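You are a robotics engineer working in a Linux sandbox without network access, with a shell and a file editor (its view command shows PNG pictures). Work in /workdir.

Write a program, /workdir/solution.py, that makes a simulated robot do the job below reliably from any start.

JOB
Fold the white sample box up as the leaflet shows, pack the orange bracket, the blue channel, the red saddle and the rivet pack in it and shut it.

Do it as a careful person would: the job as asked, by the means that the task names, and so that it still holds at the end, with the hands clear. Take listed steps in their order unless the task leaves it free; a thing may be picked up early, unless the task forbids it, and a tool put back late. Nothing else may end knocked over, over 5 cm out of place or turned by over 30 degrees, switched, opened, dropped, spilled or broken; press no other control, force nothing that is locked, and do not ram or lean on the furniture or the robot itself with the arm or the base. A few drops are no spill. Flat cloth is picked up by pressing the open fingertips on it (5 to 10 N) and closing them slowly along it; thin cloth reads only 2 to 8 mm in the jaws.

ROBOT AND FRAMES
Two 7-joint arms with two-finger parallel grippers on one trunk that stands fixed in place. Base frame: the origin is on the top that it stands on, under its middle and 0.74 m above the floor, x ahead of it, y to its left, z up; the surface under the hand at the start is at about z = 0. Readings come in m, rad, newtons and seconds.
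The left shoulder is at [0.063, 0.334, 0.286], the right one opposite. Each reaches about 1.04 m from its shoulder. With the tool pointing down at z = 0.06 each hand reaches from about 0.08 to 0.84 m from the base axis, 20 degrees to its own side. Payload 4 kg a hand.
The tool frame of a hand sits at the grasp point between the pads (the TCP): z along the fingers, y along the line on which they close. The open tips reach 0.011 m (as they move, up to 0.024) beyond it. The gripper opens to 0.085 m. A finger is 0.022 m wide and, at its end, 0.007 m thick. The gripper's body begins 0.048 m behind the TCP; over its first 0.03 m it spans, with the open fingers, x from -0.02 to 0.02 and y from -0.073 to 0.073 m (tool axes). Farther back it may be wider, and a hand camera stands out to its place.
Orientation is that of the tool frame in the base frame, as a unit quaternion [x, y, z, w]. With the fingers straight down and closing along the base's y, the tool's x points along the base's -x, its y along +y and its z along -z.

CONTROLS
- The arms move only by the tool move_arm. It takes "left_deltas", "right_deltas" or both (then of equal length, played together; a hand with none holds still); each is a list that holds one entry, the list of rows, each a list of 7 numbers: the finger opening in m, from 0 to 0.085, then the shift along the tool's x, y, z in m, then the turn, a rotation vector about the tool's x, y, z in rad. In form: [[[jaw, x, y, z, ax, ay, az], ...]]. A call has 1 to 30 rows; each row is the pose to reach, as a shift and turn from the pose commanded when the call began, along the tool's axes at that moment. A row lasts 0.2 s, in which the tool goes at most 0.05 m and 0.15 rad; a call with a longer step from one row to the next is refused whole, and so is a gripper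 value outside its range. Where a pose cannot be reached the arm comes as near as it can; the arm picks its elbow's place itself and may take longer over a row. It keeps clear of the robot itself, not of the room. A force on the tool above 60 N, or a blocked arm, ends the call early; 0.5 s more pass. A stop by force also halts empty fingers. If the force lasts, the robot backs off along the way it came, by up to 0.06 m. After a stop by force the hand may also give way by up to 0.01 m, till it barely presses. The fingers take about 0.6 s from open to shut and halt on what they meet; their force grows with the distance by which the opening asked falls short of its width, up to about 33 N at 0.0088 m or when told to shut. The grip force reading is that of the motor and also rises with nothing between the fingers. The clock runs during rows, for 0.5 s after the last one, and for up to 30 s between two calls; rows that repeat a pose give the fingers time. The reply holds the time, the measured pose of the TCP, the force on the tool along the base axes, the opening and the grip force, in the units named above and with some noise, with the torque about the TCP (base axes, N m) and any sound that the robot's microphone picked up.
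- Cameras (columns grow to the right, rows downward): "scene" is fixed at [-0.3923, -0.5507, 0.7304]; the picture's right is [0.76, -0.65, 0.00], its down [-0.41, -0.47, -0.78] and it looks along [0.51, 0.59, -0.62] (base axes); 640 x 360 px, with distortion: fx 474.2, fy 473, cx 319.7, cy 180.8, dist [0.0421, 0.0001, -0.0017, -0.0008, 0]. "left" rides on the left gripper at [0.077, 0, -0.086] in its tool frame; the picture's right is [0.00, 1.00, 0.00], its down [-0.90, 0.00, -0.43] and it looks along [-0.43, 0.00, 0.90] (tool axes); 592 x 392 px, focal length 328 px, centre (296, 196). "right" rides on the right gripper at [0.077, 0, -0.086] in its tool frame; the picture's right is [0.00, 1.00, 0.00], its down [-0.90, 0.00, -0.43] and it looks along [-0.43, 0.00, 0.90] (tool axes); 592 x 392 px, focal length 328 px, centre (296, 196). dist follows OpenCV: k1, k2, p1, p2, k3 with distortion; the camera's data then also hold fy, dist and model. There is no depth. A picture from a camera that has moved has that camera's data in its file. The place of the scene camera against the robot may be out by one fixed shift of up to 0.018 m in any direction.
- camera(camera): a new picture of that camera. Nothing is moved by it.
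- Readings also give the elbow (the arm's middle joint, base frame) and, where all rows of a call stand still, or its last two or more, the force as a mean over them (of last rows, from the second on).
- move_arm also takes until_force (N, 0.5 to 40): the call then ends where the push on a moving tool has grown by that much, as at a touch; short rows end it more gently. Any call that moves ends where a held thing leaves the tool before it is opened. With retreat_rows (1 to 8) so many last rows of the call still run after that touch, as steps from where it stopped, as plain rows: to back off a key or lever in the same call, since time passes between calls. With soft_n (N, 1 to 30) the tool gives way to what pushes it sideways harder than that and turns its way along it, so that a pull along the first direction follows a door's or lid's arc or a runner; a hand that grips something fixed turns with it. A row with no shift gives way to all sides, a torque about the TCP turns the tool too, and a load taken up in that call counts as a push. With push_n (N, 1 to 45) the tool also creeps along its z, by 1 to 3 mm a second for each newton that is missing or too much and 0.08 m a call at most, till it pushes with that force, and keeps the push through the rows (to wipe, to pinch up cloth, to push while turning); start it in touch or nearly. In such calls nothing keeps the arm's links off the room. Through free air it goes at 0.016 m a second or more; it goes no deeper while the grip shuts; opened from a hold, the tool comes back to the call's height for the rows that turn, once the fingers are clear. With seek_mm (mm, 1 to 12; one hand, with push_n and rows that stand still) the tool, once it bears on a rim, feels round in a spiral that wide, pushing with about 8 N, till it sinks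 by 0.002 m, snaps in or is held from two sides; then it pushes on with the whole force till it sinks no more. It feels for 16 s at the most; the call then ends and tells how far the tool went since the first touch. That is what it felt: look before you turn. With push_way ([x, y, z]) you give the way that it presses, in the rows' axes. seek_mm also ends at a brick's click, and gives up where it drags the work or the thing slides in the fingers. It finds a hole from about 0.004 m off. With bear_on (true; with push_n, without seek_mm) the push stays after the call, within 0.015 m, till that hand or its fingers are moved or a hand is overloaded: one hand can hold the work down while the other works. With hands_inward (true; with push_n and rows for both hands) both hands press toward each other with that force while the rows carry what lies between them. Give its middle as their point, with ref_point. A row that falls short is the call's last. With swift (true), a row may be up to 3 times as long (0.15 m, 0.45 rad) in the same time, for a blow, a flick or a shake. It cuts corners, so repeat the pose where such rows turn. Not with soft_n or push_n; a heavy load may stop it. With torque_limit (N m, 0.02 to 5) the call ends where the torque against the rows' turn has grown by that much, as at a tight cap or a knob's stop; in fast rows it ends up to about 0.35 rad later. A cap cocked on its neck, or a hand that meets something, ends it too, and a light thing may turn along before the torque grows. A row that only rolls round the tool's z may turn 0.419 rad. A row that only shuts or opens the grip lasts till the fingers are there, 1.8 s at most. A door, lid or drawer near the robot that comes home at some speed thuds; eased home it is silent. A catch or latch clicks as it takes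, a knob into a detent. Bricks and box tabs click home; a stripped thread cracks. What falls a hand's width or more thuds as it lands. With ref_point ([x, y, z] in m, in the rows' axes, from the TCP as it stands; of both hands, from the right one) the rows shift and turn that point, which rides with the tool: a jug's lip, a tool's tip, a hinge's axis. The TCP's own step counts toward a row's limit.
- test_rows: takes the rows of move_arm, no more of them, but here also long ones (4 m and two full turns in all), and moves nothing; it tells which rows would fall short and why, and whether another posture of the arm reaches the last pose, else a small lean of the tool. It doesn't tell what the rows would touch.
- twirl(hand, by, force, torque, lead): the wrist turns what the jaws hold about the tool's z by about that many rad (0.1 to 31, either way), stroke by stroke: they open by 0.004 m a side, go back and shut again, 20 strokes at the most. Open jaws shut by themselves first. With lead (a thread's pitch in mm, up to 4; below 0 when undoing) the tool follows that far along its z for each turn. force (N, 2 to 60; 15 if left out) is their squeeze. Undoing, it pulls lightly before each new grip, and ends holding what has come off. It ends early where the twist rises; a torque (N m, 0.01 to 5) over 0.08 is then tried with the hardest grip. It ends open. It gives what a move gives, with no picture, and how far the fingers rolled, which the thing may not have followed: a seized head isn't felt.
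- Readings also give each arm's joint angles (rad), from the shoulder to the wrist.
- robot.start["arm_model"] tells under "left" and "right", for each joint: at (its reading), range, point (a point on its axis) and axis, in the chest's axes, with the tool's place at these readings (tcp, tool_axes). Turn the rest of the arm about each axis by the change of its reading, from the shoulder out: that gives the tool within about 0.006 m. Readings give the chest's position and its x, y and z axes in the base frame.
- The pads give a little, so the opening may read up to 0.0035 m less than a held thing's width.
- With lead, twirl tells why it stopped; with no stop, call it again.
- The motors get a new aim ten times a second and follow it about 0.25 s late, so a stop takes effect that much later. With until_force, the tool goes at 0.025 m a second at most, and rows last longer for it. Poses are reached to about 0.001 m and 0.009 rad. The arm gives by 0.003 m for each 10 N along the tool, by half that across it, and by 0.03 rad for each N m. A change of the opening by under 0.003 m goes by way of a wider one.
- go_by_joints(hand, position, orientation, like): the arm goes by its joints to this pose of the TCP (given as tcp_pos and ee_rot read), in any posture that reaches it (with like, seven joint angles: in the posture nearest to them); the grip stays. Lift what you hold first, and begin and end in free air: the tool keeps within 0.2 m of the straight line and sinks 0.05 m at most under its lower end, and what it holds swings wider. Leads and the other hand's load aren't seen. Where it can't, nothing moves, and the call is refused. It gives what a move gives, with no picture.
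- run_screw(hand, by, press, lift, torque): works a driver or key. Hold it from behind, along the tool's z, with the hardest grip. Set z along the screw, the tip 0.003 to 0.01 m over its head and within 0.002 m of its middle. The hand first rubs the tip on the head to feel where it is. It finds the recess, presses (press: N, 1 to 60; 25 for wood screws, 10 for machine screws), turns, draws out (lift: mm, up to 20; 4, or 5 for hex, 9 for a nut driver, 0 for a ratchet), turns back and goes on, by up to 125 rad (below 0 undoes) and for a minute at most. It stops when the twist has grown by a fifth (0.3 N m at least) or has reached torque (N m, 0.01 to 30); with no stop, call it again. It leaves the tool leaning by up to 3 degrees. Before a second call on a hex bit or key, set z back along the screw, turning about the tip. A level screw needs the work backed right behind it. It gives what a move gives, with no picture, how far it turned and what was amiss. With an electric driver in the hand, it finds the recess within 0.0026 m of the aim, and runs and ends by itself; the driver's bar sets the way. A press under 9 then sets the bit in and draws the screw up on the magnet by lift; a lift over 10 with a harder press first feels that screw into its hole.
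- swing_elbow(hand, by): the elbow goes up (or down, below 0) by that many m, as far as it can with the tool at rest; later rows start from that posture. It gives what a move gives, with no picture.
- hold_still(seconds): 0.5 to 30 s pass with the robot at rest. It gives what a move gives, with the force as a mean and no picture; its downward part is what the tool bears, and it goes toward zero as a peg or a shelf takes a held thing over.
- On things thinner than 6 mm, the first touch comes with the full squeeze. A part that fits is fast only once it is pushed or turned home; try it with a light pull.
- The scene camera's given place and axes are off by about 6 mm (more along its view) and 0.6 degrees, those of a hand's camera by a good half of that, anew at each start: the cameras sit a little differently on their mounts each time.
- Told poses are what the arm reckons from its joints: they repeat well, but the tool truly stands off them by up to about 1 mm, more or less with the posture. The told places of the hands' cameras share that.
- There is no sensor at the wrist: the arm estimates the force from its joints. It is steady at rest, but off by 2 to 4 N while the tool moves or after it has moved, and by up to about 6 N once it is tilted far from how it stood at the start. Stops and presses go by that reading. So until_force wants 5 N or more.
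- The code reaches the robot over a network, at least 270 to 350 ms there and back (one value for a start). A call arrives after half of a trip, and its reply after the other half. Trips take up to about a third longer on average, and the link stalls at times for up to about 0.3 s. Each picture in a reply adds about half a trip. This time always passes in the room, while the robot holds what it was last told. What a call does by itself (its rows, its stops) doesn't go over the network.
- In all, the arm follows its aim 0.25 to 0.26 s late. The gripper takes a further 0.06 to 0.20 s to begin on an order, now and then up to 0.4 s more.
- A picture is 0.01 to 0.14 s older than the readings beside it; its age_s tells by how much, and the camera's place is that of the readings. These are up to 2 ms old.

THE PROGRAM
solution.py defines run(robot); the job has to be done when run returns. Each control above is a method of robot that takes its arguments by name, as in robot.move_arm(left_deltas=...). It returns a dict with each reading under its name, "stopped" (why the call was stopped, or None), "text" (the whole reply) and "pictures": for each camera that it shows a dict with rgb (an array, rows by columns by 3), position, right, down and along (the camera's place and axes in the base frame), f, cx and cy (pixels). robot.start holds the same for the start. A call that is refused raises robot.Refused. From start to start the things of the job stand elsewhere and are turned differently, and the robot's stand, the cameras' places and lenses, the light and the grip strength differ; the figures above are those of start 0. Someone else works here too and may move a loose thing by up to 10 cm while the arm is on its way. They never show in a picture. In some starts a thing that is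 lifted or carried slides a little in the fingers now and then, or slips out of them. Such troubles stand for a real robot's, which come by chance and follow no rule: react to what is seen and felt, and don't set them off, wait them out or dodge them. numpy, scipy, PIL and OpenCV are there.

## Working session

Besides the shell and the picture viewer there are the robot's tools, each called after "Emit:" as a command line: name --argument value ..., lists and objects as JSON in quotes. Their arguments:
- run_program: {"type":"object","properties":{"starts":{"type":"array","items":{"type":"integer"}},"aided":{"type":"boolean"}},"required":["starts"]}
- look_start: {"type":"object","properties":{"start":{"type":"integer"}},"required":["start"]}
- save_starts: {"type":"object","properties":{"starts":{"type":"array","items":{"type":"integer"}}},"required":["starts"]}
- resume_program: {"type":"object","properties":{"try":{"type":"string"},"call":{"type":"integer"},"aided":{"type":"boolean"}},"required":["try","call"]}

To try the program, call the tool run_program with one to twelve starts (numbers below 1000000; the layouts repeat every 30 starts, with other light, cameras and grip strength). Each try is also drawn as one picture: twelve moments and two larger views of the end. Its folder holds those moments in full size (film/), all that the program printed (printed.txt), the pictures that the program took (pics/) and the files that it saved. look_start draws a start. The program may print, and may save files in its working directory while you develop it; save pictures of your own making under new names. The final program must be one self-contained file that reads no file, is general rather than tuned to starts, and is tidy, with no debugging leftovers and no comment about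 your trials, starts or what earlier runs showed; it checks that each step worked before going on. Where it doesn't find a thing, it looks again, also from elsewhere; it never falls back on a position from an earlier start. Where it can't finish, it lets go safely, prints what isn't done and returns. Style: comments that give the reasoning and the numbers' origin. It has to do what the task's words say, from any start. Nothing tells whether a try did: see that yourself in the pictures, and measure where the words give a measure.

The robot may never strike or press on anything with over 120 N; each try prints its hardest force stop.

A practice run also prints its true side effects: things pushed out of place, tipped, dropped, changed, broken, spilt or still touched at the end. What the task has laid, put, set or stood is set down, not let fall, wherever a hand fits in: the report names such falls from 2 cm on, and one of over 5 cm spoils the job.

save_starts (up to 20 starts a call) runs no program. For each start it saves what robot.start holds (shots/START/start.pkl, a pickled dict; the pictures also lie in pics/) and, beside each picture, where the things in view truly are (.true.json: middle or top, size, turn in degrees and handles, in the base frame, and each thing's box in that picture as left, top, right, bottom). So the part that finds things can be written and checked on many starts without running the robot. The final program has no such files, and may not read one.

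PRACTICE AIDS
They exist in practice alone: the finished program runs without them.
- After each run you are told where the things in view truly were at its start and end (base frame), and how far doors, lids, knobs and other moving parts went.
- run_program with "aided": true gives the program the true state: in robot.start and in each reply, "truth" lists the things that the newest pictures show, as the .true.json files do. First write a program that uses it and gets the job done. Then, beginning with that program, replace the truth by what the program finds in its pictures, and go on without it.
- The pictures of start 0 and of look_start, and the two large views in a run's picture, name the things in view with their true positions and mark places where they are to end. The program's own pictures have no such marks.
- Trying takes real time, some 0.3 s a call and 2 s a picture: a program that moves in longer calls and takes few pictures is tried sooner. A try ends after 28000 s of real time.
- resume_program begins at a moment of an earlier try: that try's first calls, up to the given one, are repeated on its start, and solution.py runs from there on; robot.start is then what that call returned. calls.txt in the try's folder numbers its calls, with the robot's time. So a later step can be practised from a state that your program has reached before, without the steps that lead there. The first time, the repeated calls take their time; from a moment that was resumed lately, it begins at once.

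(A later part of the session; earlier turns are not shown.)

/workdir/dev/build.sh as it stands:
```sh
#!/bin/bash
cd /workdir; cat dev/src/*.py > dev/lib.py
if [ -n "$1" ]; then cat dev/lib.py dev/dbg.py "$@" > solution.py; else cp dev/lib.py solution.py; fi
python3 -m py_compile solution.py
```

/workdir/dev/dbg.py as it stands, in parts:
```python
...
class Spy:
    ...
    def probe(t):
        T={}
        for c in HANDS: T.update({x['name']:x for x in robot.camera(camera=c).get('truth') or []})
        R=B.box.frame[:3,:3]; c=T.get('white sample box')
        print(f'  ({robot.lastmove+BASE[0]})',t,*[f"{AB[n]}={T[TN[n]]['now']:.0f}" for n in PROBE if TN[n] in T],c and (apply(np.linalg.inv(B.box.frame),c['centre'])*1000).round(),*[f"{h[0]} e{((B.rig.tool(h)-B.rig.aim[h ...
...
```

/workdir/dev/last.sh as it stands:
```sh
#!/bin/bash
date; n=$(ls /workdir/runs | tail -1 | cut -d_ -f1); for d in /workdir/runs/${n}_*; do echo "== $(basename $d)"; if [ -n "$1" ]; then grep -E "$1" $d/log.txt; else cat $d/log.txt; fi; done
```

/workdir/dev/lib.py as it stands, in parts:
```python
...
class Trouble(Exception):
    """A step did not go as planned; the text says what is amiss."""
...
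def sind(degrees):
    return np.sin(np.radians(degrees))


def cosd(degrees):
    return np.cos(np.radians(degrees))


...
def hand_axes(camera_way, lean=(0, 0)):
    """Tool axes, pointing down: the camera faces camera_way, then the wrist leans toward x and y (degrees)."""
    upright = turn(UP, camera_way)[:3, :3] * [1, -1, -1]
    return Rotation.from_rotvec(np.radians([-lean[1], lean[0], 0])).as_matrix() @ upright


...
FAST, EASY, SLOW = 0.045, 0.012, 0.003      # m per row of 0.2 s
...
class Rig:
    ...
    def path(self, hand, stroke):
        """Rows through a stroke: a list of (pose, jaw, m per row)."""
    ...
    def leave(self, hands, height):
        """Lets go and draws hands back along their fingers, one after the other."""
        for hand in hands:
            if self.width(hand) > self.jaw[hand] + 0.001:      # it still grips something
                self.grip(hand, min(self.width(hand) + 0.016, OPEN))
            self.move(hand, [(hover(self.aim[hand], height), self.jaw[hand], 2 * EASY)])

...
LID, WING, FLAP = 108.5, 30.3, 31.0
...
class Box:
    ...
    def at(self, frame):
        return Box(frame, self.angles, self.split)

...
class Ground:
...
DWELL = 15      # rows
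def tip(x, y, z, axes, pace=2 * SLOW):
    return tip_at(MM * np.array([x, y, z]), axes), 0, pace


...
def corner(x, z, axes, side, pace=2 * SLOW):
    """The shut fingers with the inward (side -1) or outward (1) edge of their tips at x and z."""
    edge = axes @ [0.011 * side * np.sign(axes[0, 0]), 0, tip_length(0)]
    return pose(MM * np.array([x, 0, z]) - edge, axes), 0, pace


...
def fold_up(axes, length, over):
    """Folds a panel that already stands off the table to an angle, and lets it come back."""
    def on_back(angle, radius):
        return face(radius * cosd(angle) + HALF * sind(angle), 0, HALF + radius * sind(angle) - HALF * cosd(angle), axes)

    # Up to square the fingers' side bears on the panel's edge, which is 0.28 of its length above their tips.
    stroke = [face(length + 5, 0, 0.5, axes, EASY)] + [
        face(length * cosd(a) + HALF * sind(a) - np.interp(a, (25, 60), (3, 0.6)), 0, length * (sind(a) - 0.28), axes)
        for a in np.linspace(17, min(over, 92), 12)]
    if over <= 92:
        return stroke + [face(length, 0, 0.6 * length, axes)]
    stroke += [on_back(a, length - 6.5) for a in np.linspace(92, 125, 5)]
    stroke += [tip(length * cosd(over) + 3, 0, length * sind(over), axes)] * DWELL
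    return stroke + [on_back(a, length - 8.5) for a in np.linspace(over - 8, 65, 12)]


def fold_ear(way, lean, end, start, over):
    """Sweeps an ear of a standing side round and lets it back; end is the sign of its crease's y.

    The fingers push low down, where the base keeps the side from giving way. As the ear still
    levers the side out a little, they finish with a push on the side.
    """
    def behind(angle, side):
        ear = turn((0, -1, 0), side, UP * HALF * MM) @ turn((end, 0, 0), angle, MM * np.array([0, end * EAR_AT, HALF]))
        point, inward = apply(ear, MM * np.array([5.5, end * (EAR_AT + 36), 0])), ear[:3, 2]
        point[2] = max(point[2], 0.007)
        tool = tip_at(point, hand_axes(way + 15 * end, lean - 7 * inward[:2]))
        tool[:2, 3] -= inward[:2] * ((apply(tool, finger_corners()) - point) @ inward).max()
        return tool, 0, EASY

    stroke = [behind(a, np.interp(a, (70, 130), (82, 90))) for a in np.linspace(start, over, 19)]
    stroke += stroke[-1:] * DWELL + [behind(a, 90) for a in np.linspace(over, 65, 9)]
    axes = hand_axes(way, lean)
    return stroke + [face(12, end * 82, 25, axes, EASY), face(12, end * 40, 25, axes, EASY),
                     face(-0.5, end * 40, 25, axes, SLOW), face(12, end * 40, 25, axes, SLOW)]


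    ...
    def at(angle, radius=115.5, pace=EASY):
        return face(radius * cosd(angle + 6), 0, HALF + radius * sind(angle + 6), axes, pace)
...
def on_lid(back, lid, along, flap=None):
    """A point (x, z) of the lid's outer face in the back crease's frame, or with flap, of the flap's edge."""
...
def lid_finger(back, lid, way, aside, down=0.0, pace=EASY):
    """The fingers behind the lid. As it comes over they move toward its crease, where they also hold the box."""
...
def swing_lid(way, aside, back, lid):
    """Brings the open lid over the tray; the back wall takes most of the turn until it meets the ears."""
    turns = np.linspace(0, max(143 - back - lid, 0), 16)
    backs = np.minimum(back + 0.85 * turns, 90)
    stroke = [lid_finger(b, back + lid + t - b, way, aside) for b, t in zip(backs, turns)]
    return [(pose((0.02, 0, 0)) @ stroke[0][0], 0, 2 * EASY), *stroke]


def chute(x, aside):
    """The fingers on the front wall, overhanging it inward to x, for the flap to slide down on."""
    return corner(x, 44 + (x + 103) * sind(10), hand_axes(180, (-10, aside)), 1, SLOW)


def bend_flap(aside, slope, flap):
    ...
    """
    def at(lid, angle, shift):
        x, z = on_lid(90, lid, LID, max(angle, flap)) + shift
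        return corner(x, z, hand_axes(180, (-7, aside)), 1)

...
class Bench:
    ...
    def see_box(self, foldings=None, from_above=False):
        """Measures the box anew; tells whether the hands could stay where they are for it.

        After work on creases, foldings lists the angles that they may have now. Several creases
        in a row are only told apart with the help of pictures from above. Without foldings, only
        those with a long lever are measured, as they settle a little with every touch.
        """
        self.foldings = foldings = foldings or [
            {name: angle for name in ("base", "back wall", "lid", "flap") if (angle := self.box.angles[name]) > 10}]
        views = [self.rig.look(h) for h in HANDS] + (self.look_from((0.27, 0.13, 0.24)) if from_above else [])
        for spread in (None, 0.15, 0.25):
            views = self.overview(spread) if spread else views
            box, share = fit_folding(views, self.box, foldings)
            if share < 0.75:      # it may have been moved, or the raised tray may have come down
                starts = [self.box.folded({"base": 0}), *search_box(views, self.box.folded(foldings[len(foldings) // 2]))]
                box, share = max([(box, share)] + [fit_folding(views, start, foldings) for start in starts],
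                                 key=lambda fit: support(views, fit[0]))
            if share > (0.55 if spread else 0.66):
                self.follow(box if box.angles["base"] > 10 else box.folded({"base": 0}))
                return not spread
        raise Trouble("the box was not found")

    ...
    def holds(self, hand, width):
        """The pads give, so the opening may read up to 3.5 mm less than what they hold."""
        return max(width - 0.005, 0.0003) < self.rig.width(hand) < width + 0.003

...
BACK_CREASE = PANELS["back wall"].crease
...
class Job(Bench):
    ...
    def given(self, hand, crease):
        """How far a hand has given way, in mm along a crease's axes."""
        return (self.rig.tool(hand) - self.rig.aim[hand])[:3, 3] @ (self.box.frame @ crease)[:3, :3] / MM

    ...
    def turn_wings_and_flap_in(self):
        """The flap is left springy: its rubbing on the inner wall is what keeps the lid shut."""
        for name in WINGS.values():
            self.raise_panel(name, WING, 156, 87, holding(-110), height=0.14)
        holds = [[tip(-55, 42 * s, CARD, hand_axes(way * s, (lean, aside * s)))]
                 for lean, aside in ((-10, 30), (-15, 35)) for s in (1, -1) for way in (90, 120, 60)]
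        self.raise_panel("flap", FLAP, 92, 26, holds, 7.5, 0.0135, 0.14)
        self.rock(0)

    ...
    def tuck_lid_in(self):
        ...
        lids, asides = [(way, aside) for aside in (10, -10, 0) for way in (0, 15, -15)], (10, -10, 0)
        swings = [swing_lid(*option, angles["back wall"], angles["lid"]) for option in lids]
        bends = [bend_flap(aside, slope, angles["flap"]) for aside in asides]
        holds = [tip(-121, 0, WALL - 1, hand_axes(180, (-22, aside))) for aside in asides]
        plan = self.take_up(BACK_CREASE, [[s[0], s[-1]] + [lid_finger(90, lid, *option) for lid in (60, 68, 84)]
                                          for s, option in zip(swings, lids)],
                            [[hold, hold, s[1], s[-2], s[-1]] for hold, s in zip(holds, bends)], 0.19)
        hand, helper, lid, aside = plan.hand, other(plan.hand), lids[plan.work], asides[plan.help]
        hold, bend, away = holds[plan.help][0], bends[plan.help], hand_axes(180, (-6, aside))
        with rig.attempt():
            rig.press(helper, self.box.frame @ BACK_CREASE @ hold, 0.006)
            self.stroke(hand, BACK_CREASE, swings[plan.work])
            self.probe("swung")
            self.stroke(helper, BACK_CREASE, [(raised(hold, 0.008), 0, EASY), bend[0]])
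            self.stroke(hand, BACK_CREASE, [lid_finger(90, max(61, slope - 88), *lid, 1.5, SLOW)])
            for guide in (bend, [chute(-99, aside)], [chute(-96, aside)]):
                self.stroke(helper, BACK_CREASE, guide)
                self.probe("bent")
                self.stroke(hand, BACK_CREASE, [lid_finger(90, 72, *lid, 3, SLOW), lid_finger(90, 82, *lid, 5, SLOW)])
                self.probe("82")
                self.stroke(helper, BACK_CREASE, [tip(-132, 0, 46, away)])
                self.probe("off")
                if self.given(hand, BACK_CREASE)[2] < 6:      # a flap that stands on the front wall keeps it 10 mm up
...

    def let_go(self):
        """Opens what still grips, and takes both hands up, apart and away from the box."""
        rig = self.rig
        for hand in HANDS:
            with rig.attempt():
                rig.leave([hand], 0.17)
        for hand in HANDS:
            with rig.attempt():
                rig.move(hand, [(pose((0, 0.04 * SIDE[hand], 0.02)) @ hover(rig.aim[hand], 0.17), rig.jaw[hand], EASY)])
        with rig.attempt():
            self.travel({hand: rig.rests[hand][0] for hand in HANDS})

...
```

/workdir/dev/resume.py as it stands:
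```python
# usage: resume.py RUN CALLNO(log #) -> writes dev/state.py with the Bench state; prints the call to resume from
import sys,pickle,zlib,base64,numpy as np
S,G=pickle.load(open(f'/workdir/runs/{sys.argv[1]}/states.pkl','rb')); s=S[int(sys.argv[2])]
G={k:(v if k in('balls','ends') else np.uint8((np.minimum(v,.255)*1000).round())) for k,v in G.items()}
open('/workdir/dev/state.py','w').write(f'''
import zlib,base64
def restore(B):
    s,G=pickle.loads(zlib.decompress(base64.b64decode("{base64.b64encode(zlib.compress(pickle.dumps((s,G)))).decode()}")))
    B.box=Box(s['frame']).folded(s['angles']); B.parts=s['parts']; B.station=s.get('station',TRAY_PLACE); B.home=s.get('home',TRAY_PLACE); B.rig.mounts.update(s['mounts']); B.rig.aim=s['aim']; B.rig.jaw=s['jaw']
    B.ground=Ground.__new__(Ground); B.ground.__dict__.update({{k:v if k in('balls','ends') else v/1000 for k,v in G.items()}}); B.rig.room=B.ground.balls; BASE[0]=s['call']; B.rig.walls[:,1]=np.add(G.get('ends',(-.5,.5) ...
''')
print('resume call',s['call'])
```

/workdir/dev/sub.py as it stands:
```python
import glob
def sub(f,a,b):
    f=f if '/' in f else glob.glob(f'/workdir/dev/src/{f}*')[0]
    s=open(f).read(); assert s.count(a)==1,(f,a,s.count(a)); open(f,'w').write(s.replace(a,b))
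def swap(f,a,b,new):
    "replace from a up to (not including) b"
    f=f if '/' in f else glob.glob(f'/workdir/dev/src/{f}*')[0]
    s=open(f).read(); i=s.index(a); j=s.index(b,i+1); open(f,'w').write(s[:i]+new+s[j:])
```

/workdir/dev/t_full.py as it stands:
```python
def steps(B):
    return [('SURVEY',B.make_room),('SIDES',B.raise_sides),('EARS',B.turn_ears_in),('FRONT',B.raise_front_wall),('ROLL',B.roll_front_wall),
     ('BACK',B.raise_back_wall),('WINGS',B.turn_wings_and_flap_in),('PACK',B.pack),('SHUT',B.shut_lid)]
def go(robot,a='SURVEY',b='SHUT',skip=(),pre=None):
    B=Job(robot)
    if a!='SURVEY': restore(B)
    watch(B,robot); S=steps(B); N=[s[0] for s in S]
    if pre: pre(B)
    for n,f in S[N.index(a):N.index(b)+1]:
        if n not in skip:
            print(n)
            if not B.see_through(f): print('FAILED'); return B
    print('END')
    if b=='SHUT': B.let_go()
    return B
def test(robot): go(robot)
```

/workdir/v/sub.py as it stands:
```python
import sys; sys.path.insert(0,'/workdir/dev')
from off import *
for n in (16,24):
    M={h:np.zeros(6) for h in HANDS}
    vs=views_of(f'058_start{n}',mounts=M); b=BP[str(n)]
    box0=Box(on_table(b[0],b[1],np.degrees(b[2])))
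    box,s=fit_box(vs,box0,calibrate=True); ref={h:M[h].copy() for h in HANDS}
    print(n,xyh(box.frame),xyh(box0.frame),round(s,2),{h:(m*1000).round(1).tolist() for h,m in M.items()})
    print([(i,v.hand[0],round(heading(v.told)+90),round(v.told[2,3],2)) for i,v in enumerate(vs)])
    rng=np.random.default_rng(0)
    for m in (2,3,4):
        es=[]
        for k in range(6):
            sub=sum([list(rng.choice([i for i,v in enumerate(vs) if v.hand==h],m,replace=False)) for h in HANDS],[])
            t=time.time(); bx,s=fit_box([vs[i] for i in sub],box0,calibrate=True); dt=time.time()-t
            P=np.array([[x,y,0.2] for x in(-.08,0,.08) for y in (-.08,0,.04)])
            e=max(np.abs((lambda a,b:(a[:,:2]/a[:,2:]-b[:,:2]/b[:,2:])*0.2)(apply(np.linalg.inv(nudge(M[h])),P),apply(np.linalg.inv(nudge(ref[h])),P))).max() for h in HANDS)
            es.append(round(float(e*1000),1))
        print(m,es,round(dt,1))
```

Emit:
resume_program --try "073_start1" --call 400 --aided true

```text
start 1: the program ran to its end; ended at 1251 s after 64 calls; force stops 0; side effects: none; picture: runs/074_start1/film.png
truly, at the start (base frame, m): white sample box middle [0.209, -0.003, 0.002], turned 103.0 degrees; orange bracket middle [0.211, -0.195, 0.014], turned 158.0 degrees; white sample box inside top [0.208, -0.003, 0.003], turned 103.0 degrees; blue channel middle [0.173, -0.286, 0.012], turned 67.0 degrees; red saddle middle [0.079, 0.242, 0.012], turned 128.0 degrees; rivet pack middle [0.002, -0.183, 0.012], turned -165.0 degrees; white sample box inner wall middle [0.33, 0.025, 0.002], turned to 0.0 degrees (shut 90.0, open 0.0); white sample box wall top middle [0.309, 0.02, 0.002], turned to -0.0 degrees (shut 90.0, open 0.0); white sample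 box front wall middle [0.286, 0.015, 0.002], turned to -0.0 degrees (shut 90.0, open 0.0); white sample box left front ear middle [0.313, -0.098, 0.002], turned to 0.0 degrees (shut 90.0, open 0.0); white sample box right front ear middle [0.262, 0.128, 0.002], turned to 0.0 degrees (shut 90.0, open 0.0); white sample box left side middle [0.235, -0.116, 0.002], turned to 0.0 degrees (shut 90.0, open 0.0); white sample box right side middle [0.184, 0.111, 0.002], turned to 0.0 degrees (shut 90.0, open 0.0); white sample box back wall middle [0.133, -0.02, 0.002], turned to -0.0 degrees (shut 90.0, open 0.0); white sample box left back ear middle [0.159, -0.133, 0.002], turned to 0.0 degrees (shut 90.0, open 0.0); white sample box right back ear middle [0.108, 0.093, 0.002], turned to 0.0 degrees (shut 90.0, open 0.0)
truly, at the end (base frame, m): white sample box inside top [0.218, -0.082, 0.003], turned 15.0 degrees; white sample box wall top middle [0.233, -0.138, 0.041], turned to 84.7 degrees (shut 90.0, open 0.0); white sample box front wall middle [0.234, -0.141, 0.021], turned to 89.2 degrees (shut 90.0, open 0.0); white sample box inner wall middle [0.232, -0.134, 0.022], turned to 94.2 degrees (shut 90.0, open 0.0); white sample box lid flap middle [0.231, -0.13, 0.022], turned to 84.8 degrees (shut 90.0, open 0.0); white sample box right lid wing middle [0.306, -0.055, 0.025], turned to 90.3 degrees (shut 90.0, open 0.0); white sample box right side middle [0.312, -0.058, 0.021], turned to 89.3 degrees (shut 90.0, open 0.0); white sample box lid middle [0.217, -0.077, 0.039], turned to 94.6 degrees (shut 90.0, open 0.0); white sample box right back ear middle [0.276, -0.01, 0.021], turned to 89.3 degrees (shut 90.0, open 0.0); white sample box back wall middle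 [0.203, -0.026, 0.021], turned to 87.2 degrees (shut 90.0, open 0.0); white sample box left side middle [0.125, -0.109, 0.021], turned to 89.4 degrees (shut 90.0, open 0.0)
truly, parts that move: white sample box inner wall turns from 90 (shut) to 0 (open) degrees: 0 at the start, 0 to 126 on the way, 94.2 at the end; white sample box wall top turns from 90 (shut) to 0 (open) degrees: -0 at the start, -0 to 88.2 on the way, 84.7 at the end; white sample box front wall turns from 90 (shut) to 0 (open) degrees: -0 at the start, -0 to 90.7 on the way, 89.2 at the end; white sample box left front ear turns from 90 (shut) to 0 (open) degrees: 0 at the start, -37.8 to 149.6 on the way, 89.5 at the end; white sample box right front ear turns from 90 (shut) to 0 (open) degrees: 0 at the start, -38.5 to 156.5 on the way, 89.5 at the end; white sample box left side turns from 90 (shut) to 0 (open) degrees: 0 at the start, 0 to 148.2 on the way, 89.4 at the end; white sample box right side turns from 90 (shut) to 0 (open) degrees: 0 at the start, -0.1 to 149.7 on the way, 89.3 at the end; white sample box back wall turns from 90 (shut) to 0 (open) degrees: -0 at the start, -0.7 to 90.8 on the way, 87.2 at the end
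```

```bash
cd /workdir && dev/last.sh
```

```text
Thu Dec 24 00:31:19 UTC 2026
== 074_start1
blue channel 254,-22,-1 254,-22,-0
orange bracket 258,62,1 257,61,1
rivet pack 256,19,-179 255,19,1
red saddle 255,-68,2 255,-67,3
SHUT
#406 t1131 box 251,-1,-0 s0.82 e-0.8-1.2+0.1 FW=90/89 WT=90/85 IW=90/94 BW=39/43 FL=29/37 LS=90/0 LW=91/0 RS=90/89 RW=92/91 LB=87/0 LF=90/0 RB=85/86 RF=90/90
#414 t1147 box 219,-85,105 s0.83 e-0.9+0.4-0.4 BW=41/43
   plan l ease 0.52 w2 h1
#419 t1166 box 221,-86,105 s0.80 e-1.6-1.2+0.3 BW=43/43 FL=34/37 LW=91/91 LF=90/90
  (423) swung BW=91 LID=55 FL=37 LW=91 RW=91 [6.0, 1.0, 2.0] l e[0.6,0.1,0.6] F[4,-1,2] r e[-0.4,-0.2,5.0] F[-2,3,17]
  (428) bent BW=87 LID=66 FL=79 LW=91 RW=91 [5.0, 1.0, 2.0] l e[2.2,-0.0,0.9] F[5,0,5] r e[-1.7,0.0,-0.3] F[-7,-1,0]
  (431) 82 BW=91 LID=73 FL=94 [5.0, 1.0, 1.0] l e[2.9,0.3,11.4] F[13,0,28] r e[-1.9,0.2,-0.3] F[-6,-1,-1]
  (434) off BW=91 LID=73 FL=94 [3.0, 2.0, 1.0] l e[0.3,0.7,11.3] F[9,-1,25] r e[0.6,-0.1,-0.0] F[2,1,-1]
  (437) bent BW=86 LID=86 FL=100 [3.0, 2.0, 1.0] l e[1.8,0.7,4.5] F[6,0,11] r e[-2.7,-0.2,-0.6] F[-6,1,-1]
  (440) 82 BW=86 LID=91 FL=88 [8.0, 1.0, 2.0] l e[-0.0,-0.2,1.2] F[2,-2,3] r e[-0.3,0.2,0.0] F[0,1,-2]
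  (443) off BW=86 LID=91 FL=88 [8.0, 1.0, 2.0] l e[-0.1,-0.1,1.1] F[1,-2,3] r e[-0.0,0.3,0.4] F[1,1,-1]
  (446) 90 BW=88 LID=94 FL=85 [7.0, 2.0, 2.0] l e[-0.3,-0.0,1.5] F[3,-1,5] r e[0.2,0.3,0.2] F[1,0,-2]
#456 t1229 box 217,-85,105 s0.77 e-1.1+1.8-0.1 BW=83/43 LID=98/95 FL=90/85 RB=85/89
#458 t1229 box 217,-85,105 s0.79 e-0.8+1.5+0.0 RW=90/90
END
```

```bash
cd /workdir && cat > dev/t.py <<'E'
def test(robot):
    def pre(B):
        f=B.probe; n=[0]
        def g(t):
            f(t)
            if t=='bent' and not n[0]: n[0]=1; raise Trouble('test')
        B.probe=g
    go(robot,'SHUT',pre=pre)
E
dev/build.sh dev/state.py dev/t_full.py dev/t.py
```

```text
(no output)
```

Emit:
resume_program --try "073_start1" --call 400 --aided true

```text
start 1: the program ran to its end; ended at 2529 s after 470 calls; force stops 0; side effects: none; picture: runs/075_start1/film.png
truly, at the start (base frame, m): white sample box middle [0.209, -0.003, 0.002], turned 103.0 degrees; orange bracket middle [0.211, -0.195, 0.014], turned 158.0 degrees; white sample box inside top [0.208, -0.003, 0.003], turned 103.0 degrees; blue channel middle [0.173, -0.286, 0.012], turned 67.0 degrees; red saddle middle [0.079, 0.242, 0.012], turned 128.0 degrees; rivet pack middle [0.002, -0.183, 0.012], turned -165.0 degrees; white sample box inner wall middle [0.33, 0.025, 0.002], turned to 0.0 degrees (shut 90.0, open 0.0); white sample box wall top middle [0.309, 0.02, 0.002], turned to -0.0 degrees (shut 90.0, open 0.0); white sample box front wall middle [0.286, 0.015, 0.002], turned to -0.0 degrees (shut 90.0, open 0.0); white sample box left front ear middle [0.313, -0.098, 0.002], turned to 0.0 degrees (shut 90.0, open 0.0); white sample box right front ear middle [0.262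, 0.128, 0.002], turned to 0.0 degrees (shut 90.0, open 0.0); white sample box left side middle [0.235, -0.116, 0.002], turned to 0.0 degrees (shut 90.0, open 0.0); white sample box right side middle [0.184, 0.111, 0.002], turned to 0.0 degrees (shut 90.0, open 0.0); white sample box back wall middle [0.133, -0.02, 0.002], turned to -0.0 degrees (shut 90.0, open 0.0); white sample box left back ear middle [0.159, -0.133, 0.002], turned to 0.0 degrees (shut 90.0, open 0.0); white sample box right back ear middle [0.108, 0.093, 0.002], turned to 0.0 degrees (shut 90.0, open 0.0)
truly, at the end (base frame, m): white sample box middle [0.221, -0.085, 0.002], turned 16.0 degrees; orange bracket middle [0.16, -0.095, 0.017], turned 106.0 degrees; white sample box inside top [0.22, -0.083, 0.003], turned 16.0 degrees; blue channel middle [0.242, -0.075, 0.015], turned 106.0 degrees; red saddle middle [0.282, -0.061, 0.015], turned 18.0 degrees; rivet pack middle [0.202, -0.085, 0.015], turned 107.0 degrees; white sample box lid flap middle [0.206, -0.033, 0.149], turned to -37.0 degrees (shut 90.0, open 0.0); white sample box wall top middle [0.237, -0.139, 0.041], turned to 84.5 degrees (shut 90.0, open 0.0); white sample box right lid wing middle [0.295, -0.01, 0.082], turned to 88.8 degrees (shut 90.0, open 0.0); white sample box front wall middle [0.238, -0.142, 0.021], turned to 89.2 degrees (shut 90.0, open 0.0); white sample box inner wall middle [0.236, -0.135, 0.022], turned to 94.4 degrees (shut 90.0, open 0.0); white sample box right side middle [0.313, -0.058, 0.021], turned to 91.2 degrees (shut 90.0, open 0.0); white sample box lid middle [0.202, -0.022, 0.084], turned to 56.3 degrees (shut 90.0, open 0.0); white sample box right back ear middle [0.276, -0.01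, 0.02], turned to 87.5 degrees (shut 90.0, open 0.0); white sample box left lid wing middle [0.118, -0.061, 0.082], turned to 88.0 degrees (shut 90.0, open 0.0); white sample box left side middle [0.129, -0.112, 0.021], turned to 90.6 degrees (shut 90.0, open 0.0)
truly, parts that move: white sample box inner wall turns from 90 (shut) to 0 (open) degrees: 0 at the start, 0 to 94.4 on the way, 94.4 at the end; white sample box wall top turns from 90 (shut) to 0 (open) degrees: -0 at the start, -0 to 85.4 on the way, 84.5 at the end; white sample box front wall turns from 90 (shut) to 0 (open) degrees: -0 at the start, -0 to 89.9 on the way, 89.2 at the end; white sample box left front ear turns from 90 (shut) to 0 (open) degrees: 0 at the start, 0 to 89.5 on the way, 89.5 at the end; white sample box right front ear turns from 90 (shut) to 0 (open) degrees: 0 at the start, 0 to 89.5 on the way, 89.5 at the end; white sample box left side turns from 90 (shut) to 0 (open) degrees: 0 at the start, 0 to 90.6 on the way, 90.6 at the end; white sample box right side turns from 90 (shut) to 0 (open) degrees: 0 at the start, 0 to 91.6 on the way, 91.2 at the end; white sample box back wall turns from 90 (shut) to 0 (open) degrees: -0 at the start, -0 to 90.7 on the way, 52.1 at the end
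```

```bash
cd /workdir && dev/last.sh | tail -n +5
```

```text
#412 t1144 box 220,-84,105 s0.79 e-0.5+0.2-0.4 BW=41/43
   plan l ease 0.52 w2 h1
#417 t1163 box 221,-85,105 s0.78 e-1.5-0.7-0.1 FL=14/37 LW=91/91
  (421) swung BW=91 LID=52 FL=37 LW=91 RW=91 [1.0, 0.0, 2.0] l e[0.2,0.5,1.3] F[3,-1,2] r e[-0.4,-0.1,5.5] F[-3,3,17]
  (426) bent BW=88 LID=64 FL=84 LW=91 RW=91 [2.0, 0.0, 2.0] l e[1.6,0.4,1.5] F[5,1,4] r e[-2.2,-0.2,-0.1] F[-6,2,2]
Broke off a try: test
#436 t1208 box 225,-101,107 s0.70 e-0.8-0.7-0.1 BW=49/50 LID=38/34 FL=1/16
#441 t1250 box 225,-101,107 s0.76 e-1.0-0.5-0.1 LS=90/89 LF=90/90
#449 t1264 box 221,-85,105 s0.78 e-1.5-0.6-0.1
   plan l ease 0.50 w2 h1
#463 t1312 BOX SOUGHT 221,-86,105 s0.76 e-1.9-0.3+0.0 BW=47/50 LID=40/34
   plan l ease 0.50 w2 h1
  (468) swung BW=89 LID=55 FL=16 LW=91 RW=91 [2.0, 1.0, 2.0] l e[-0.2,0.2,0.2] F[1,0,1] r e[-0.2,-0.0,5.6] F[-2,0,19]
  (473) bent BW=89 LID=60 FL=70 LW=91 RW=91 [2.0, 1.0, 1.0] l e[3.2,0.1,3.0] F[9,0,8] r e[-4.0,-0.2,-0.3] F[-9,0,1]
  (476) 82 BW=91 LID=59 FL=64 LW=91 RW=91 [2.0, 1.0, 1.0] l e[6.6,0.4,20.2] F[27,0,50] r e[-8.0,-0.4,-1.6] F[-20,1,0]
  (479) off BW=91 LID=83 FL=-45 LW=90 RW=90 [2.0, 1.0, 2.0] l e[0.7,-0.1,3.5] F[6,-1,9] r e[-0.8,-0.1,-0.6] F[-2,0,-1]
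  (482) 90 BW=91 LID=87 FL=-53 LW=90 RW=90 [2.0, 1.0, 1.0] l e[0.9,0.1,4.4] F[7,0,9] r e[-1.1,-0.1,-0.8] F[-4,1,-1]
#492 t1384 box 221,-85,105 s0.73 e-0.7-0.7+0.0 BW=49/52 LID=52/50 FL=-14/-11
   plan l ease 0.50 w2 h1
#496 t1431 box 221,-84,105 s0.68 e-0.4-0.8-0.1
  (499) swung BW=78 LID=67 FL=-11 LW=90 RW=90 [1.0, 1.0, 2.0] l e[-0.7,0.1,-0.0] F[2,-1,2] r e[-0.1,-0.2,5.7] F[-3,2,17]
  (504) bent BW=84 LID=76 FL=-15 LW=89 RW=90 [15.0, 1.0, 2.0] l e[0.0,0.5,0.3] F[1,0,1] r e[-0.3,-0.2,0.1] F[0,1,0]
  (507) 82 BW=87 LID=89 FL=-52 LW=89 RW=90 [15.0, 1.0, 2.0] l e[0.2,-0.0,2.5] F[2,-1,7] r e[-0.5,0.0,-0.5] F[-1,0,0]
  (510) off BW=87 LID=92 FL=-14 LW=89 RW=90 [15.0, 1.0, 2.0] l e[0.2,-0.1,0.7] F[0,-1,3] r e[0.5,-0.2,0.5] F[-1,1,-2]
  (513) 90 BW=87 LID=92 FL=-17 LW=89 RW=90 [15.0, 1.0, 2.0] l e[0.3,-0.3,3.5] F[4,-1,9] r e[0.2,-0.1,0.3] F[1,1,-1]
#523 t1486 box 216,-70,106 s0.74 e-0.3-1.0+0.1 LID=57/54 FL=-14/-13 LW=91/89
#528 t1528 box 216,-71,106 s0.78 e-1.2-0.4+0.1 BW=52/52 LID=54/54
#536 t1541 box 220,-85,105 s0.77 e-0.8-0.6-0.2 BW=47/44 LID=51/54
   plan l ease 0.50 w2 h1
#542 t1558 box 220,-83,105 s0.69 e+0.8-0.9-0.4 BW=43/44 LID=56/54
  (545) swung BW=79 LID=66 FL=-14 LW=86 RW=89 [-1.0, 0.0, 2.0] l e[-0.4,0.3,1.2] F[4,0,4] r e[-0.2,-0.0,5.6] F[-4,3,17]
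  (550) bent BW=84 LID=76 FL=-18 LW=87 RW=89 [14.0, 1.0, 2.0] l e[-0.3,0.5,0.4] F[1,0,0] r e[-0.1,-0.1,-0.0] F[-1,0,0]
  (553) 82 BW=87 LID=89 FL=-53 LW=87 RW=89 [14.0, 1.0, 2.0] l e[0.3,0.1,3.1] F[4,0,7] r e[-0.4,-0.3,-0.5] F[-3,1,0]
  (556) off BW=87 LID=91 FL=-19 LW=87 RW=89 [14.0, 1.0, 2.0] l e[-0.3,0.1,0.6] F[1,-1,2] r e[0.1,0.1,0.3] F[0,-1,1]
  (559) 90 BW=87 LID=92 FL=-18 LW=87 RW=89 [14.0, 1.0, 2.0] l e[0.2,-0.0,3.1] F[5,0,8] r e[-0.1,0.0,0.2] F[-1,0,2]
#569 t1613 box 216,-70,106 s0.72 e-0.0-0.5+0.1 BW=50/44 LID=58/55 LW=91/87 RW=92/89
Trouble: the lid does not stay shut
#589 t1709 BOX SOUGHT 216,-72,106 s0.68 e-1.4+0.1-0.0 BW=46/44 LID=60/55 FL=-2/-14
#594 t1750 box 216,-71,106 s0.79 e-1.1+0.4+0.1 BW=48/52 LID=56/55
#602 t1763 box 220,-85,105 s0.84 e-1.9+0.1-0.0 BW=45/46 LID=51/54
   plan l ease 0.50 w2 h1
#608 t1786 box 220,-83,105 s0.73 e-0.0-0.8-0.2 LID=57/54
  (611) swung BW=78 LID=66 FL=-16 LW=87 RW=88 [0.0, 1.0, 2.0] l e[-0.0,0.0,2.2] F[4,-1,4] r e[-0.1,-0.1,5.7] F[-2,1,18]
  (616) bent BW=83 LID=70 FL=-28 LW=87 RW=92 [2.0, 1.0, 2.0] l e[0.6,0.2,0.9] F[4,-1,4] r e[-0.5,0.1,0.4] F[-1,1,-1]
  (619) 82 BW=86 LID=88 FL=-73 LW=87 RW=90 [2.0, 1.0, 1.0] l e[-0.2,0.6,3.1] F[4,0,8] r e[-1.0,-0.0,0.3] F[-3,1,-2]
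  (622) off BW=86 LID=90 FL=-47 LW=87 RW=90 [2.0, 1.0, 2.0] l e[-0.5,0.7,1.8] F[1,0,5] r e[-0.3,-0.1,-0.3] F[-1,0,-1]
  (625) 90 BW=87 LID=94 FL=-53 LW=87 RW=90 [2.0, 1.0, 2.0] l e[-0.1,0.6,2.4] F[3,-1,7] r e[-0.6,0.2,-0.8] F[-1,0,0]
#635 t1840 box 219,-82,106 s0.75 e-1.0+0.1+0.0 BW=50/52 LID=58/56 FL=-30/-30 RS=90/92 RB=85/88
   plan l ease 0.50 w2 h1
#639 t1885 box 219,-79,106 s0.70 e+1.6-0.6+0.0 BW=52/52
  (642) swung BW=76 LID=66 FL=-30 LW=87 RW=90 [-2.0, 1.0, 2.0] l e[0.2,0.1,1.9] F[6,-1,3] r e[-0.2,-0.1,5.8] F[-2,2,17]
  (647) bent BW=83 LID=69 FL=-33 LW=87 RW=90 [-3.0, -0.0, 2.0] l e[0.3,0.1,0.3] F[3,0,1] r e[-0.2,-0.5,0.9] F[-2,0,2]
  (650) 82 BW=85 LID=83 FL=-75 LW=87 RW=90 [-3.0, -0.0, 1.0] l e[0.3,0.3,6.7] F[6,0,17] r e[-0.6,-0.5,0.8] F[-2,-1,1]
  (653) off BW=86 LID=89 FL=-54 LW=87 RW=90 [-3.0, -0.0, 2.0] l e[-0.6,0.4,2.3] F[0,0,5] r e[-0.5,0.1,-0.4] F[-2,1,-3]
  (656) 90 BW=87 LID=92 FL=-61 LW=87 RW=90 [-3.0, -0.0, 2.0] l e[-0.5,0.4,3.1] F[3,0,6] r e[-0.6,0.4,-0.9] F[-2,1,-3]
#666 t1939 box 220,-83,106 s0.76 e-1.2-0.1-0.0 BW=50/52 FL=-34/-34
   plan l ease 0.50 w2 h1
#670 t1962 box 221,-85,106 s0.77 e-3.7-0.5-0.6 BW=46/52 LID=62/56
  (673) swung BW=78 LID=66 FL=-34 LW=88 RW=90 [4.0, 0.0, 2.0] l e[0.6,-0.6,1.8] F[4,-1,5] r e[-0.2,-0.1,5.5] F[-1,3,18]
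  (678) bent BW=83 LID=72 FL=-36 LW=88 RW=90 [3.0, 0.0, 2.0] l e[0.4,-0.2,0.2] F[2,0,0] r e[0.0,0.2,0.9] F[1,1,-1]
  (681) 82 BW=86 LID=88 FL=-74 LW=88 RW=89 [3.0, 0.0, 2.0] l e[-0.0,0.0,3.3] F[4,0,8] r e[-0.6,-0.1,0.6] F[-1,1,0]
  (684) off BW=86 LID=90 FL=-48 LW=88 RW=89 [3.0, 0.0, 2.0] l e[-0.3,0.2,1.6] F[2,0,5] r e[0.1,-0.4,-0.5] F[-1,1,-2]
  (687) 90 BW=87 LID=94 FL=-54 LW=88 RW=89 [3.0, 0.0, 2.0] l e[-0.1,0.1,2.4] F[4,-2,6] r e[-0.1,-0.3,-0.7] F[-2,1,-1]
#697 t2013 box 220,-84,106 s0.69 e-0.8-0.3-0.0 BW=50/52 LID=59/56 FL=-1/-34
   plan l ease 0.50 w2 h1
#701 t2057 box 221,-83,106 s0.73 e+0.4-1.2-0.4
  (704) swung BW=76 LID=66 FL=-34 LW=88 RW=89 [-0.0, 1.0, 2.0] l e[0.2,-0.1,1.3] F[4,-1,3] r e[-0.3,-0.1,5.7] F[-3,2,18]
  (709) bent BW=83 LID=71 FL=-37 LW=88 RW=89 [-2.0, 1.0, 2.0] l e[-0.1,0.0,0.0] F[2,0,1] r e[-0.5,0.2,0.9] F[0,0,3]
  (712) 82 BW=86 LID=85 FL=-76 LW=88 RW=89 [-2.0, 1.0, 1.0] l e[-0.2,-0.0,5.6] F[4,-1,13] r e[-1.2,-0.1,0.5] F[-1,-1,3]
  (715) off BW=86 LID=89 FL=-53 LW=88 RW=89 [-2.0, 1.0, 2.0] l e[-0.7,0.2,2.0] F[0,-1,6] r e[-0.6,-0.3,0.2] F[-1,2,-2]
  (718) 90 BW=87 LID=92 FL=-60 LW=88 RW=89 [-2.0, 1.0, 2.0] l e[-0.6,0.3,3.0] F[3,-2,7] r e[-0.6,-0.4,-0.2] F[-1,1,-2]
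#728 t2111 box 221,-86,106 s0.74 e-0.9-0.2-0.1 FL=-36/-36
Trouble: the lid does not stay shut
#740 t2158 box 220,-86,106 s0.69 e-1.0+0.7-0.1 LID=53/56 FL=-10/-36
   plan l ease 0.50 w2 h1
#744 t2205 box 221,-85,106 s0.74 e-0.0-0.8-0.2 LID=58/56
  (747) swung BW=78 LID=67 FL=-36 LW=88 RW=89 [-0.0, 0.0, 2.0] l e[-0.0,0.3,1.0] F[2,-1,4] r e[-0.2,-0.1,5.8] F[-2,1,20]
  (752) bent BW=83 LID=71 FL=-38 LW=88 RW=89 [-0.0, 0.0, 2.0] l e[0.2,-0.1,0.4] F[2,-2,1] r e[-0.1,-0.2,0.6] F[1,0,2]
  (755) 82 BW=86 LID=88 FL=-77 LW=88 RW=89 [-0.0, 0.0, 1.0] l e[-0.3,0.1,3.7] F[3,-2,9] r e[-0.8,-0.3,0.2] F[-1,-1,2]
  (758) off BW=86 LID=90 FL=-52 LW=88 RW=89 [-0.0, 0.0, 2.0] l e[-0.3,-0.0,1.3] F[1,-1,4] r e[0.2,0.3,-0.1] F[-1,1,-1]
  (761) 90 BW=87 LID=93 FL=-58 LW=88 RW=89 [1.0, 0.0, 2.0] l e[-0.1,-0.0,2.7] F[4,1,5] r e[0.1,0.1,-0.4] F[-1,1,-3]
#771 t2261 box 221,-86,106 s0.75 e-1.2-0.2-0.0 FL=-36/-37
   plan l ease 0.50 w2 h1
#775 t2288 box 221,-83,106 s0.74 e+1.6-0.8-0.4 BW=53/52
  (778) swung BW=75 LID=67 FL=-37 LW=88 RW=89 [-1.0, 0.0, 2.0] l e[-0.3,0.1,1.5] F[3,-1,3] r e[-0.2,-0.1,5.8] F[-3,1,18]
  (783) bent BW=83 LID=70 FL=-38 LW=88 RW=89 [-2.0, 0.0, 2.0] l e[0.4,-0.0,0.4] F[3,-1,1] r e[-0.2,-0.3,0.7] F[-1,2,3]
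  (786) 82 BW=86 LID=84 FL=-76 LW=88 RW=89 [-2.0, 0.0, 1.0] l e[-0.2,0.0,6.0] F[5,-1,14] r e[-1.0,-0.5,0.6] F[-2,1,2]
  (789) off BW=86 LID=89 FL=-55 LW=88 RW=89 [-2.0, 0.0, 2.0] l e[-0.9,0.0,2.3] F[1,-1,4] r e[0.3,-0.1,-0.0] F[1,1,1]
  (792) 90 BW=87 LID=93 FL=-62 LW=88 RW=89 [-2.0, 0.0, 2.0] l e[-0.6,0.3,3.0] F[2,-1,8] r e[-0.2,-0.1,-0.4] F[0,1,-1]
#802 t2344 box 221,-86,106 s0.75 e-1.3-0.4+0.0 BW=49/52
   plan l ease 0.50 w2 h1
#806 t2370 box 221,-83,106 s0.71 e+1.5-1.1-0.2 BW=53/52
  (809) swung BW=75 LID=67 FL=-37 LW=88 RW=89 [-2.0, 1.0, 2.0] l e[0.7,0.0,1.2] F[4,-1,1] r e[-0.3,-0.2,5.6] F[-1,3,19]
  (814) bent BW=83 LID=71 FL=-40 LW=88 RW=89 [-2.0, 1.0, 2.0] l e[0.1,0.1,0.1] F[2,-1,0] r e[-0.5,0.0,0.9] F[0,0,3]
  (817) 82 BW=86 LID=85 FL=-76 LW=88 RW=89 [-2.0, 1.0, 1.0] l e[-0.1,0.1,5.2] F[5,-2,14] r e[-1.0,-0.0,0.5] F[-2,0,1]
  (820) off BW=86 LID=90 FL=-54 LW=88 RW=89 [-2.0, 1.0, 2.0] l e[-0.9,0.3,1.8] F[2,-1,4] r e[-0.3,0.4,0.2] F[-1,0,0]
  (823) 90 BW=87 LID=93 FL=-59 LW=88 RW=89 [-2.0, 1.0, 2.0] l e[-0.4,-0.0,2.8] F[3,-1,6] r e[-0.5,0.3,-0.2] F[-1,0,0]
#833 t2426 box 221,-86,106 s0.76 e-1.2-0.2+0.1 BW=50/52
   plan l ease 0.50 w2 h1
#837 t2452 box 221,-83,106 s0.72 e+1.3-1.0-0.1 BW=53/52
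  (840) swung BW=75 LID=66 FL=-37 LW=88 RW=89 [-1.0, 1.0, 2.0] l e[0.4,-0.4,1.8] F[5,-4,3] r e[-0.1,-0.1,5.7] F[-2,2,18]
  (845) bent BW=83 LID=71 FL=-39 LW=88 RW=89 [-1.0, 1.0, 2.0] l e[-0.1,-0.4,0.0] F[3,-1,1] r e[-0.3,-0.4,0.8] F[0,0,2]
  (848) 82 BW=86 LID=85 FL=-76 LW=88 RW=89 [-1.0, 1.0, 1.0] l e[-0.3,0.0,5.6] F[4,-2,13] r e[-0.7,-0.4,0.7] F[-1,1,0]
  (851) off BW=86 LID=89 FL=-53 LW=88 RW=89 [-1.0, 1.0, 2.0] l e[-0.7,0.0,2.3] F[1,-2,5] r e[-0.4,-0.1,0.3] F[-1,0,-1]
  (854) 90 BW=87 LID=93 FL=-61 LW=88 RW=89 [-1.0, 1.0, 2.0] l e[-0.7,-0.1,2.4] F[2,-2,8] r e[-0.4,-0.2,-0.0] F[-2,1,0]
#864 t2508 box 221,-86,106 s0.76 e-1.1+0.1-0.0 BW=49/52
Trouble: the lid does not stay shut
FAILED
```

```bash
cd /workdir && for s in 1 13 19; do sed -n '/^WINGS/,/^SHUT/p' runs/073_start$s/log.txt | grep -o "FL=[-0-9/]*" | tr '\n' ' '; echo; done; grep -n "FL=" runs/073_start1/log.txt | head -1; sed -n '/^WINGS/,/^PACK/p' runs/073_start1/log.txt; python3 - <<'E'
import sys; sys.path.insert(0,'dev')
from sub import *
swap('50','        for a in np.linspace(17, min(over, 92), 12)]','def fold_ear','''        for a in np.linspace(17, 92, 12)]
    stroke += [on_back(a, length - 6.5) for a in np.linspace(92, min(over, 125), 5)]
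    stroke += [tip(length * cosd(over) + 3, 0, length * sind(over), axes) if over > 125 else stroke[-1]] * DWELL
    return stroke + [on_back(a, length - 8.5) for a in np.linspace(over - 8, 0.42 * over, 12)]


''')
swap('50','    def at(lid, angle, shift):','\n\n\n','''    def at(angle, shift):
        x, z = on_lid(90, np.interp(angle, (46, 100), (61, 66)), LID, angle) + shift
        return corner(x, z, hand_axes(180, (-7, aside)), 1)

    if slope > 155:      # the lid is so far down that the flap is on the front wall already
        stroke = [corner(-122, z, hand_axes(180, (-10, aside)), 1) for z in (48, 45)]
    else:
        stroke = [at(flap, (-12, -18)), at(flap, (-12, -9))] + [at(a, (3, -8)) for a in np.linspace(flap, 100, 6)]
    return [*stroke, chute(-103, aside)]''')
swap('60','            self.stroke(hand, BACK_CREASE, [lid_finger(90, max(61','    def let_go','''            self.stroke(hand, BACK_CREASE, [half_shut])
            for guide in (bend, [chute(-99, aside)], [chute(-96, aside)]):
                self.stroke(helper, BACK_CREASE, guide)
                self.probe("bent")
                self.stroke(hand, BACK_CREASE, [lid_finger(90, 72, *lid, 3, SLOW), lid_finger(90, 82, *lid, 5, SLOW)])
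                self.probe("82")
                # A flap that stands on the front wall keeps the hand 11 mm up, one that hangs on the fingers more.
                if self.given(hand, BACK_CREASE)[2] < 13:
                    self.stroke(helper, BACK_CREASE, [away])
                    self.probe("off")
                    if self.given(hand, BACK_CREASE)[2] < 6:
                        self.stroke(hand, BACK_CREASE, [lid_finger(90, 90, *lid, 3, SLOW)])
                        break
            else:      # the lid is let open slowly, as it would bend its flap back on a rising hand
                self.stroke(hand, BACK_CREASE, [half_shut])
                self.stroke(helper, BACK_CREASE, [away])
                self.stroke(hand, BACK_CREASE, swing_lid(*lid, 45, 25)[::-1])
        rig.leave([helper, hand], 0.19)

''')
sub('60','''        hold, bend, away = holds[plan.help][0], bends[plan.help], hand_axes(180, (-6, aside))
''','''        hold, bend, away = holds[plan.help][0], bends[plan.help], tip(-140, 0, 46, hand_axes(180, (-10, aside)))
        half_shut = lid_finger(90, max(61, slope - 88), *lid, 1.5, SLOW)
''')
sub('60','FLAP, 92, 26,','FLAP, 102, 42,')
sub('55','("base", "back wall", "lid", "flap")','("base", "back wall", "lid")')
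E
```

```text
FL=32/37 FL=29/37 
FL=12/13 FL=10/13 FL=35/38 FL=33/38 
FL=34/39 FL=32/39 FL=34/39 
62:#320 t931 box 234,-61,92 s0.90 tilt44 e+1.3-1.9-0.0 FL=32/37
WINGS
   plan r ease 0.56 w0 h15
#283 t824 box 229,-60,90 s0.94 tilt45 e-0.0+0.5+0.0
#293 t853 box 229,-60,90 s0.96 tilt45 e+0.1+0.3-0.3 LW=91/91
#297 t862 box 230,-60,90 s0.94 tilt44 e+0.4-0.7-0.2 BW=44/44
#307 t892 box 230,-60,90 s0.94 tilt44 e+0.4-0.6+0.1 RW=92/91
#311 t908 box 230,-59,90 s0.90 tilt44 e+1.0-0.6-0.2
   press r 0.0135 [-2.4, -6.8, 27.4]
#320 t931 box 234,-61,92 s0.90 tilt44 e+1.3-1.9-0.0 FL=32/37
#323 t939 box 232,-62,91 s0.86 tilt45 e+0.6-0.1-0.3 FL=29/37
#327 t946 box 232,-63,91 s0.85 e-1.2+0.6+0.2
PACK
```

```bash
cd /workdir && python3 dev/resume.py 073_start1 307 && cat > dev/t.py <<'E'
def test(robot):
    def pre(B):
        f=B.given; n=[0]
        def g(h,c):
            if c is BACK_CREASE and n[0]<3: n[0]+=1; return np.array([0,0,20])
            return f(h,c)
        B.given=g
        t=B.tuck_lid_in; m=[0]
        def t2():
            m[0]+=1
            if m[0]>3: raise KeyError
            global chute
            c=chute
            if m[0]==1: chute=lambda x,a:c(-112,a)
            t(); chute=c
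        B.tuck_lid_in=t2
    go(robot,'WINGS',skip=['PACK'],pre=pre)
E
dev/build.sh dev/state.py dev/t_full.py dev/t.py
```

```text
resume call 305
```

Emit:
resume_program --try "073_start1" --call 305 --aided true

```text
start 1: the program ran to its end; ended at 1399 s after 189 calls; force stops 0; side effects: none; picture: runs/076_start1/film.png
truly, at the start (base frame, m): white sample box middle [0.209, -0.003, 0.002], turned 103.0 degrees; orange bracket middle [0.211, -0.195, 0.014], turned 158.0 degrees; white sample box inside top [0.208, -0.003, 0.003], turned 103.0 degrees; blue channel middle [0.173, -0.286, 0.012], turned 67.0 degrees; red saddle middle [0.079, 0.242, 0.012], turned 128.0 degrees; rivet pack middle [0.002, -0.183, 0.012], turned -165.0 degrees; white sample box inner wall middle [0.33, 0.025, 0.002], turned to 0.0 degrees (shut 90.0, open 0.0); white sample box wall top middle [0.309, 0.02, 0.002], turned to -0.0 degrees (shut 90.0, open 0.0); white sample box front wall middle [0.286, 0.015, 0.002], turned to -0.0 degrees (shut 90.0, open 0.0); white sample box left front ear middle [0.313, -0.098, 0.002], turned to 0.0 degrees (shut 90.0, open 0.0); white sample box right front ear middle [0.262, 0.128, 0.002], turned to 0.0 degrees (shut 90.0, open 0.0); white sample box left side middle [0.235, -0.116, 0.002], turned to 0.0 degrees (shut 90.0, open 0.0); white sample box right side middle [0.184, 0.111, 0.002], turned to 0.0 degrees (shut 90.0, open 0.0); white sample box back wall middle [0.133, -0.02, 0.002], turned to -0.0 degrees (shut 90.0, open 0.0); white sample box left back ear middle [0.159, -0.133, 0.002], turned to 0.0 degrees (shut 90.0, open 0.0); white sample box right back ear middle [0.108, 0.093,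 0.002], turned to 0.0 degrees (shut 90.0, open 0.0)
truly, at the end (base frame, m): white sample box middle [0.218, -0.082, 0.002], turned 15.0 degrees; orange bracket middle [0.244, -0.349, 0.014], turned 158.0 degrees; white sample box inside top [0.218, -0.08, 0.003], turned 15.0 degrees; blue channel middle [0.173, -0.286, 0.012], turned 67.0 degrees; red saddle middle [0.18, 0.292, 0.012], turned 129.0 degrees; rivet pack middle [0.277, -0.252, 0.012], turned -97.0 degrees; white sample box left lid wing middle [0.115, -0.052, 0.083], turned to 89.1 degrees (shut 90.0, open 0.0); white sample box lid flap middle [0.204, -0.029, 0.151], turned to -10.3 degrees (shut 90.0, open 0.0); white sample box left side middle [0.125, -0.107, 0.021], turned to 90.1 degrees (shut 90.0, open 0.0); white sample box lid middle [0.2, -0.014, 0.084], turned to 53.8 degrees (shut 90.0, open 0.0); white sample box left back ear middle [0.132, -0.047, 0.021], turned to 88.6 degrees (shut 90.0, open 0.0); white sample box wall top middle [0.233, -0.136, 0.041], turned to 85.1 degrees (shut 90.0, open 0.0); white sample box inner wall middle [0.232, -0.132, 0.022], turned to 93.8 degrees (shut 90.0, open 0.0); white sample box front wall middle [0.234, -0.139, 0.021], turned to 89.2 degrees (shut 90.0, open 0.0); white sample box back wall middle [0.2, -0.013, 0.017], turned to 51.0 degrees (shut 90.0, open 0.0); white sample box right lid wing middle [0.293, -0.004, 0.083], turned to 90.2 degrees (shut 90.0, open 0.0)
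truly, parts that move: white sample box inner wall turns from 90 (shut) to 0 (open) degrees: 0 at the start, 0 to 126 on the way, 93.8 at the end; white sample box wall top turns from 90 (shut) to 0 (open) degrees: -0 at the start, -0 to 88.2 on the way, 85.1 at the end; white sample box front wall turns from 90 (shut) to 0 (open) degrees: -0 at the start, -0 to 90.7 on the way, 89.2 at the end; white sample box left front ear turns from 90 (shut) to 0 (open) degrees: 0 at the start, -37.8 to 149.6 on the way, 89.5 at the end; white sample box right front ear turns from 90 (shut) to 0 (open) degrees: 0 at the start, -38.5 to 156.5 on the way, 89.5 at the end; white sample box left side turns from 90 (shut) to 0 (open) degrees: 0 at the start, 0 to 148.2 on the way, 90.1 at the end; white sample box right side turns from 90 (shut) to 0 (open) degrees: 0 at the start, -0.1 to 149.7 on the way, 90.2 at the end; white sample box back wall turns from 90 (shut) to 0 (open) degrees: -0 at the start, -0.7 to 90.7 on the way, 51 at the end
```

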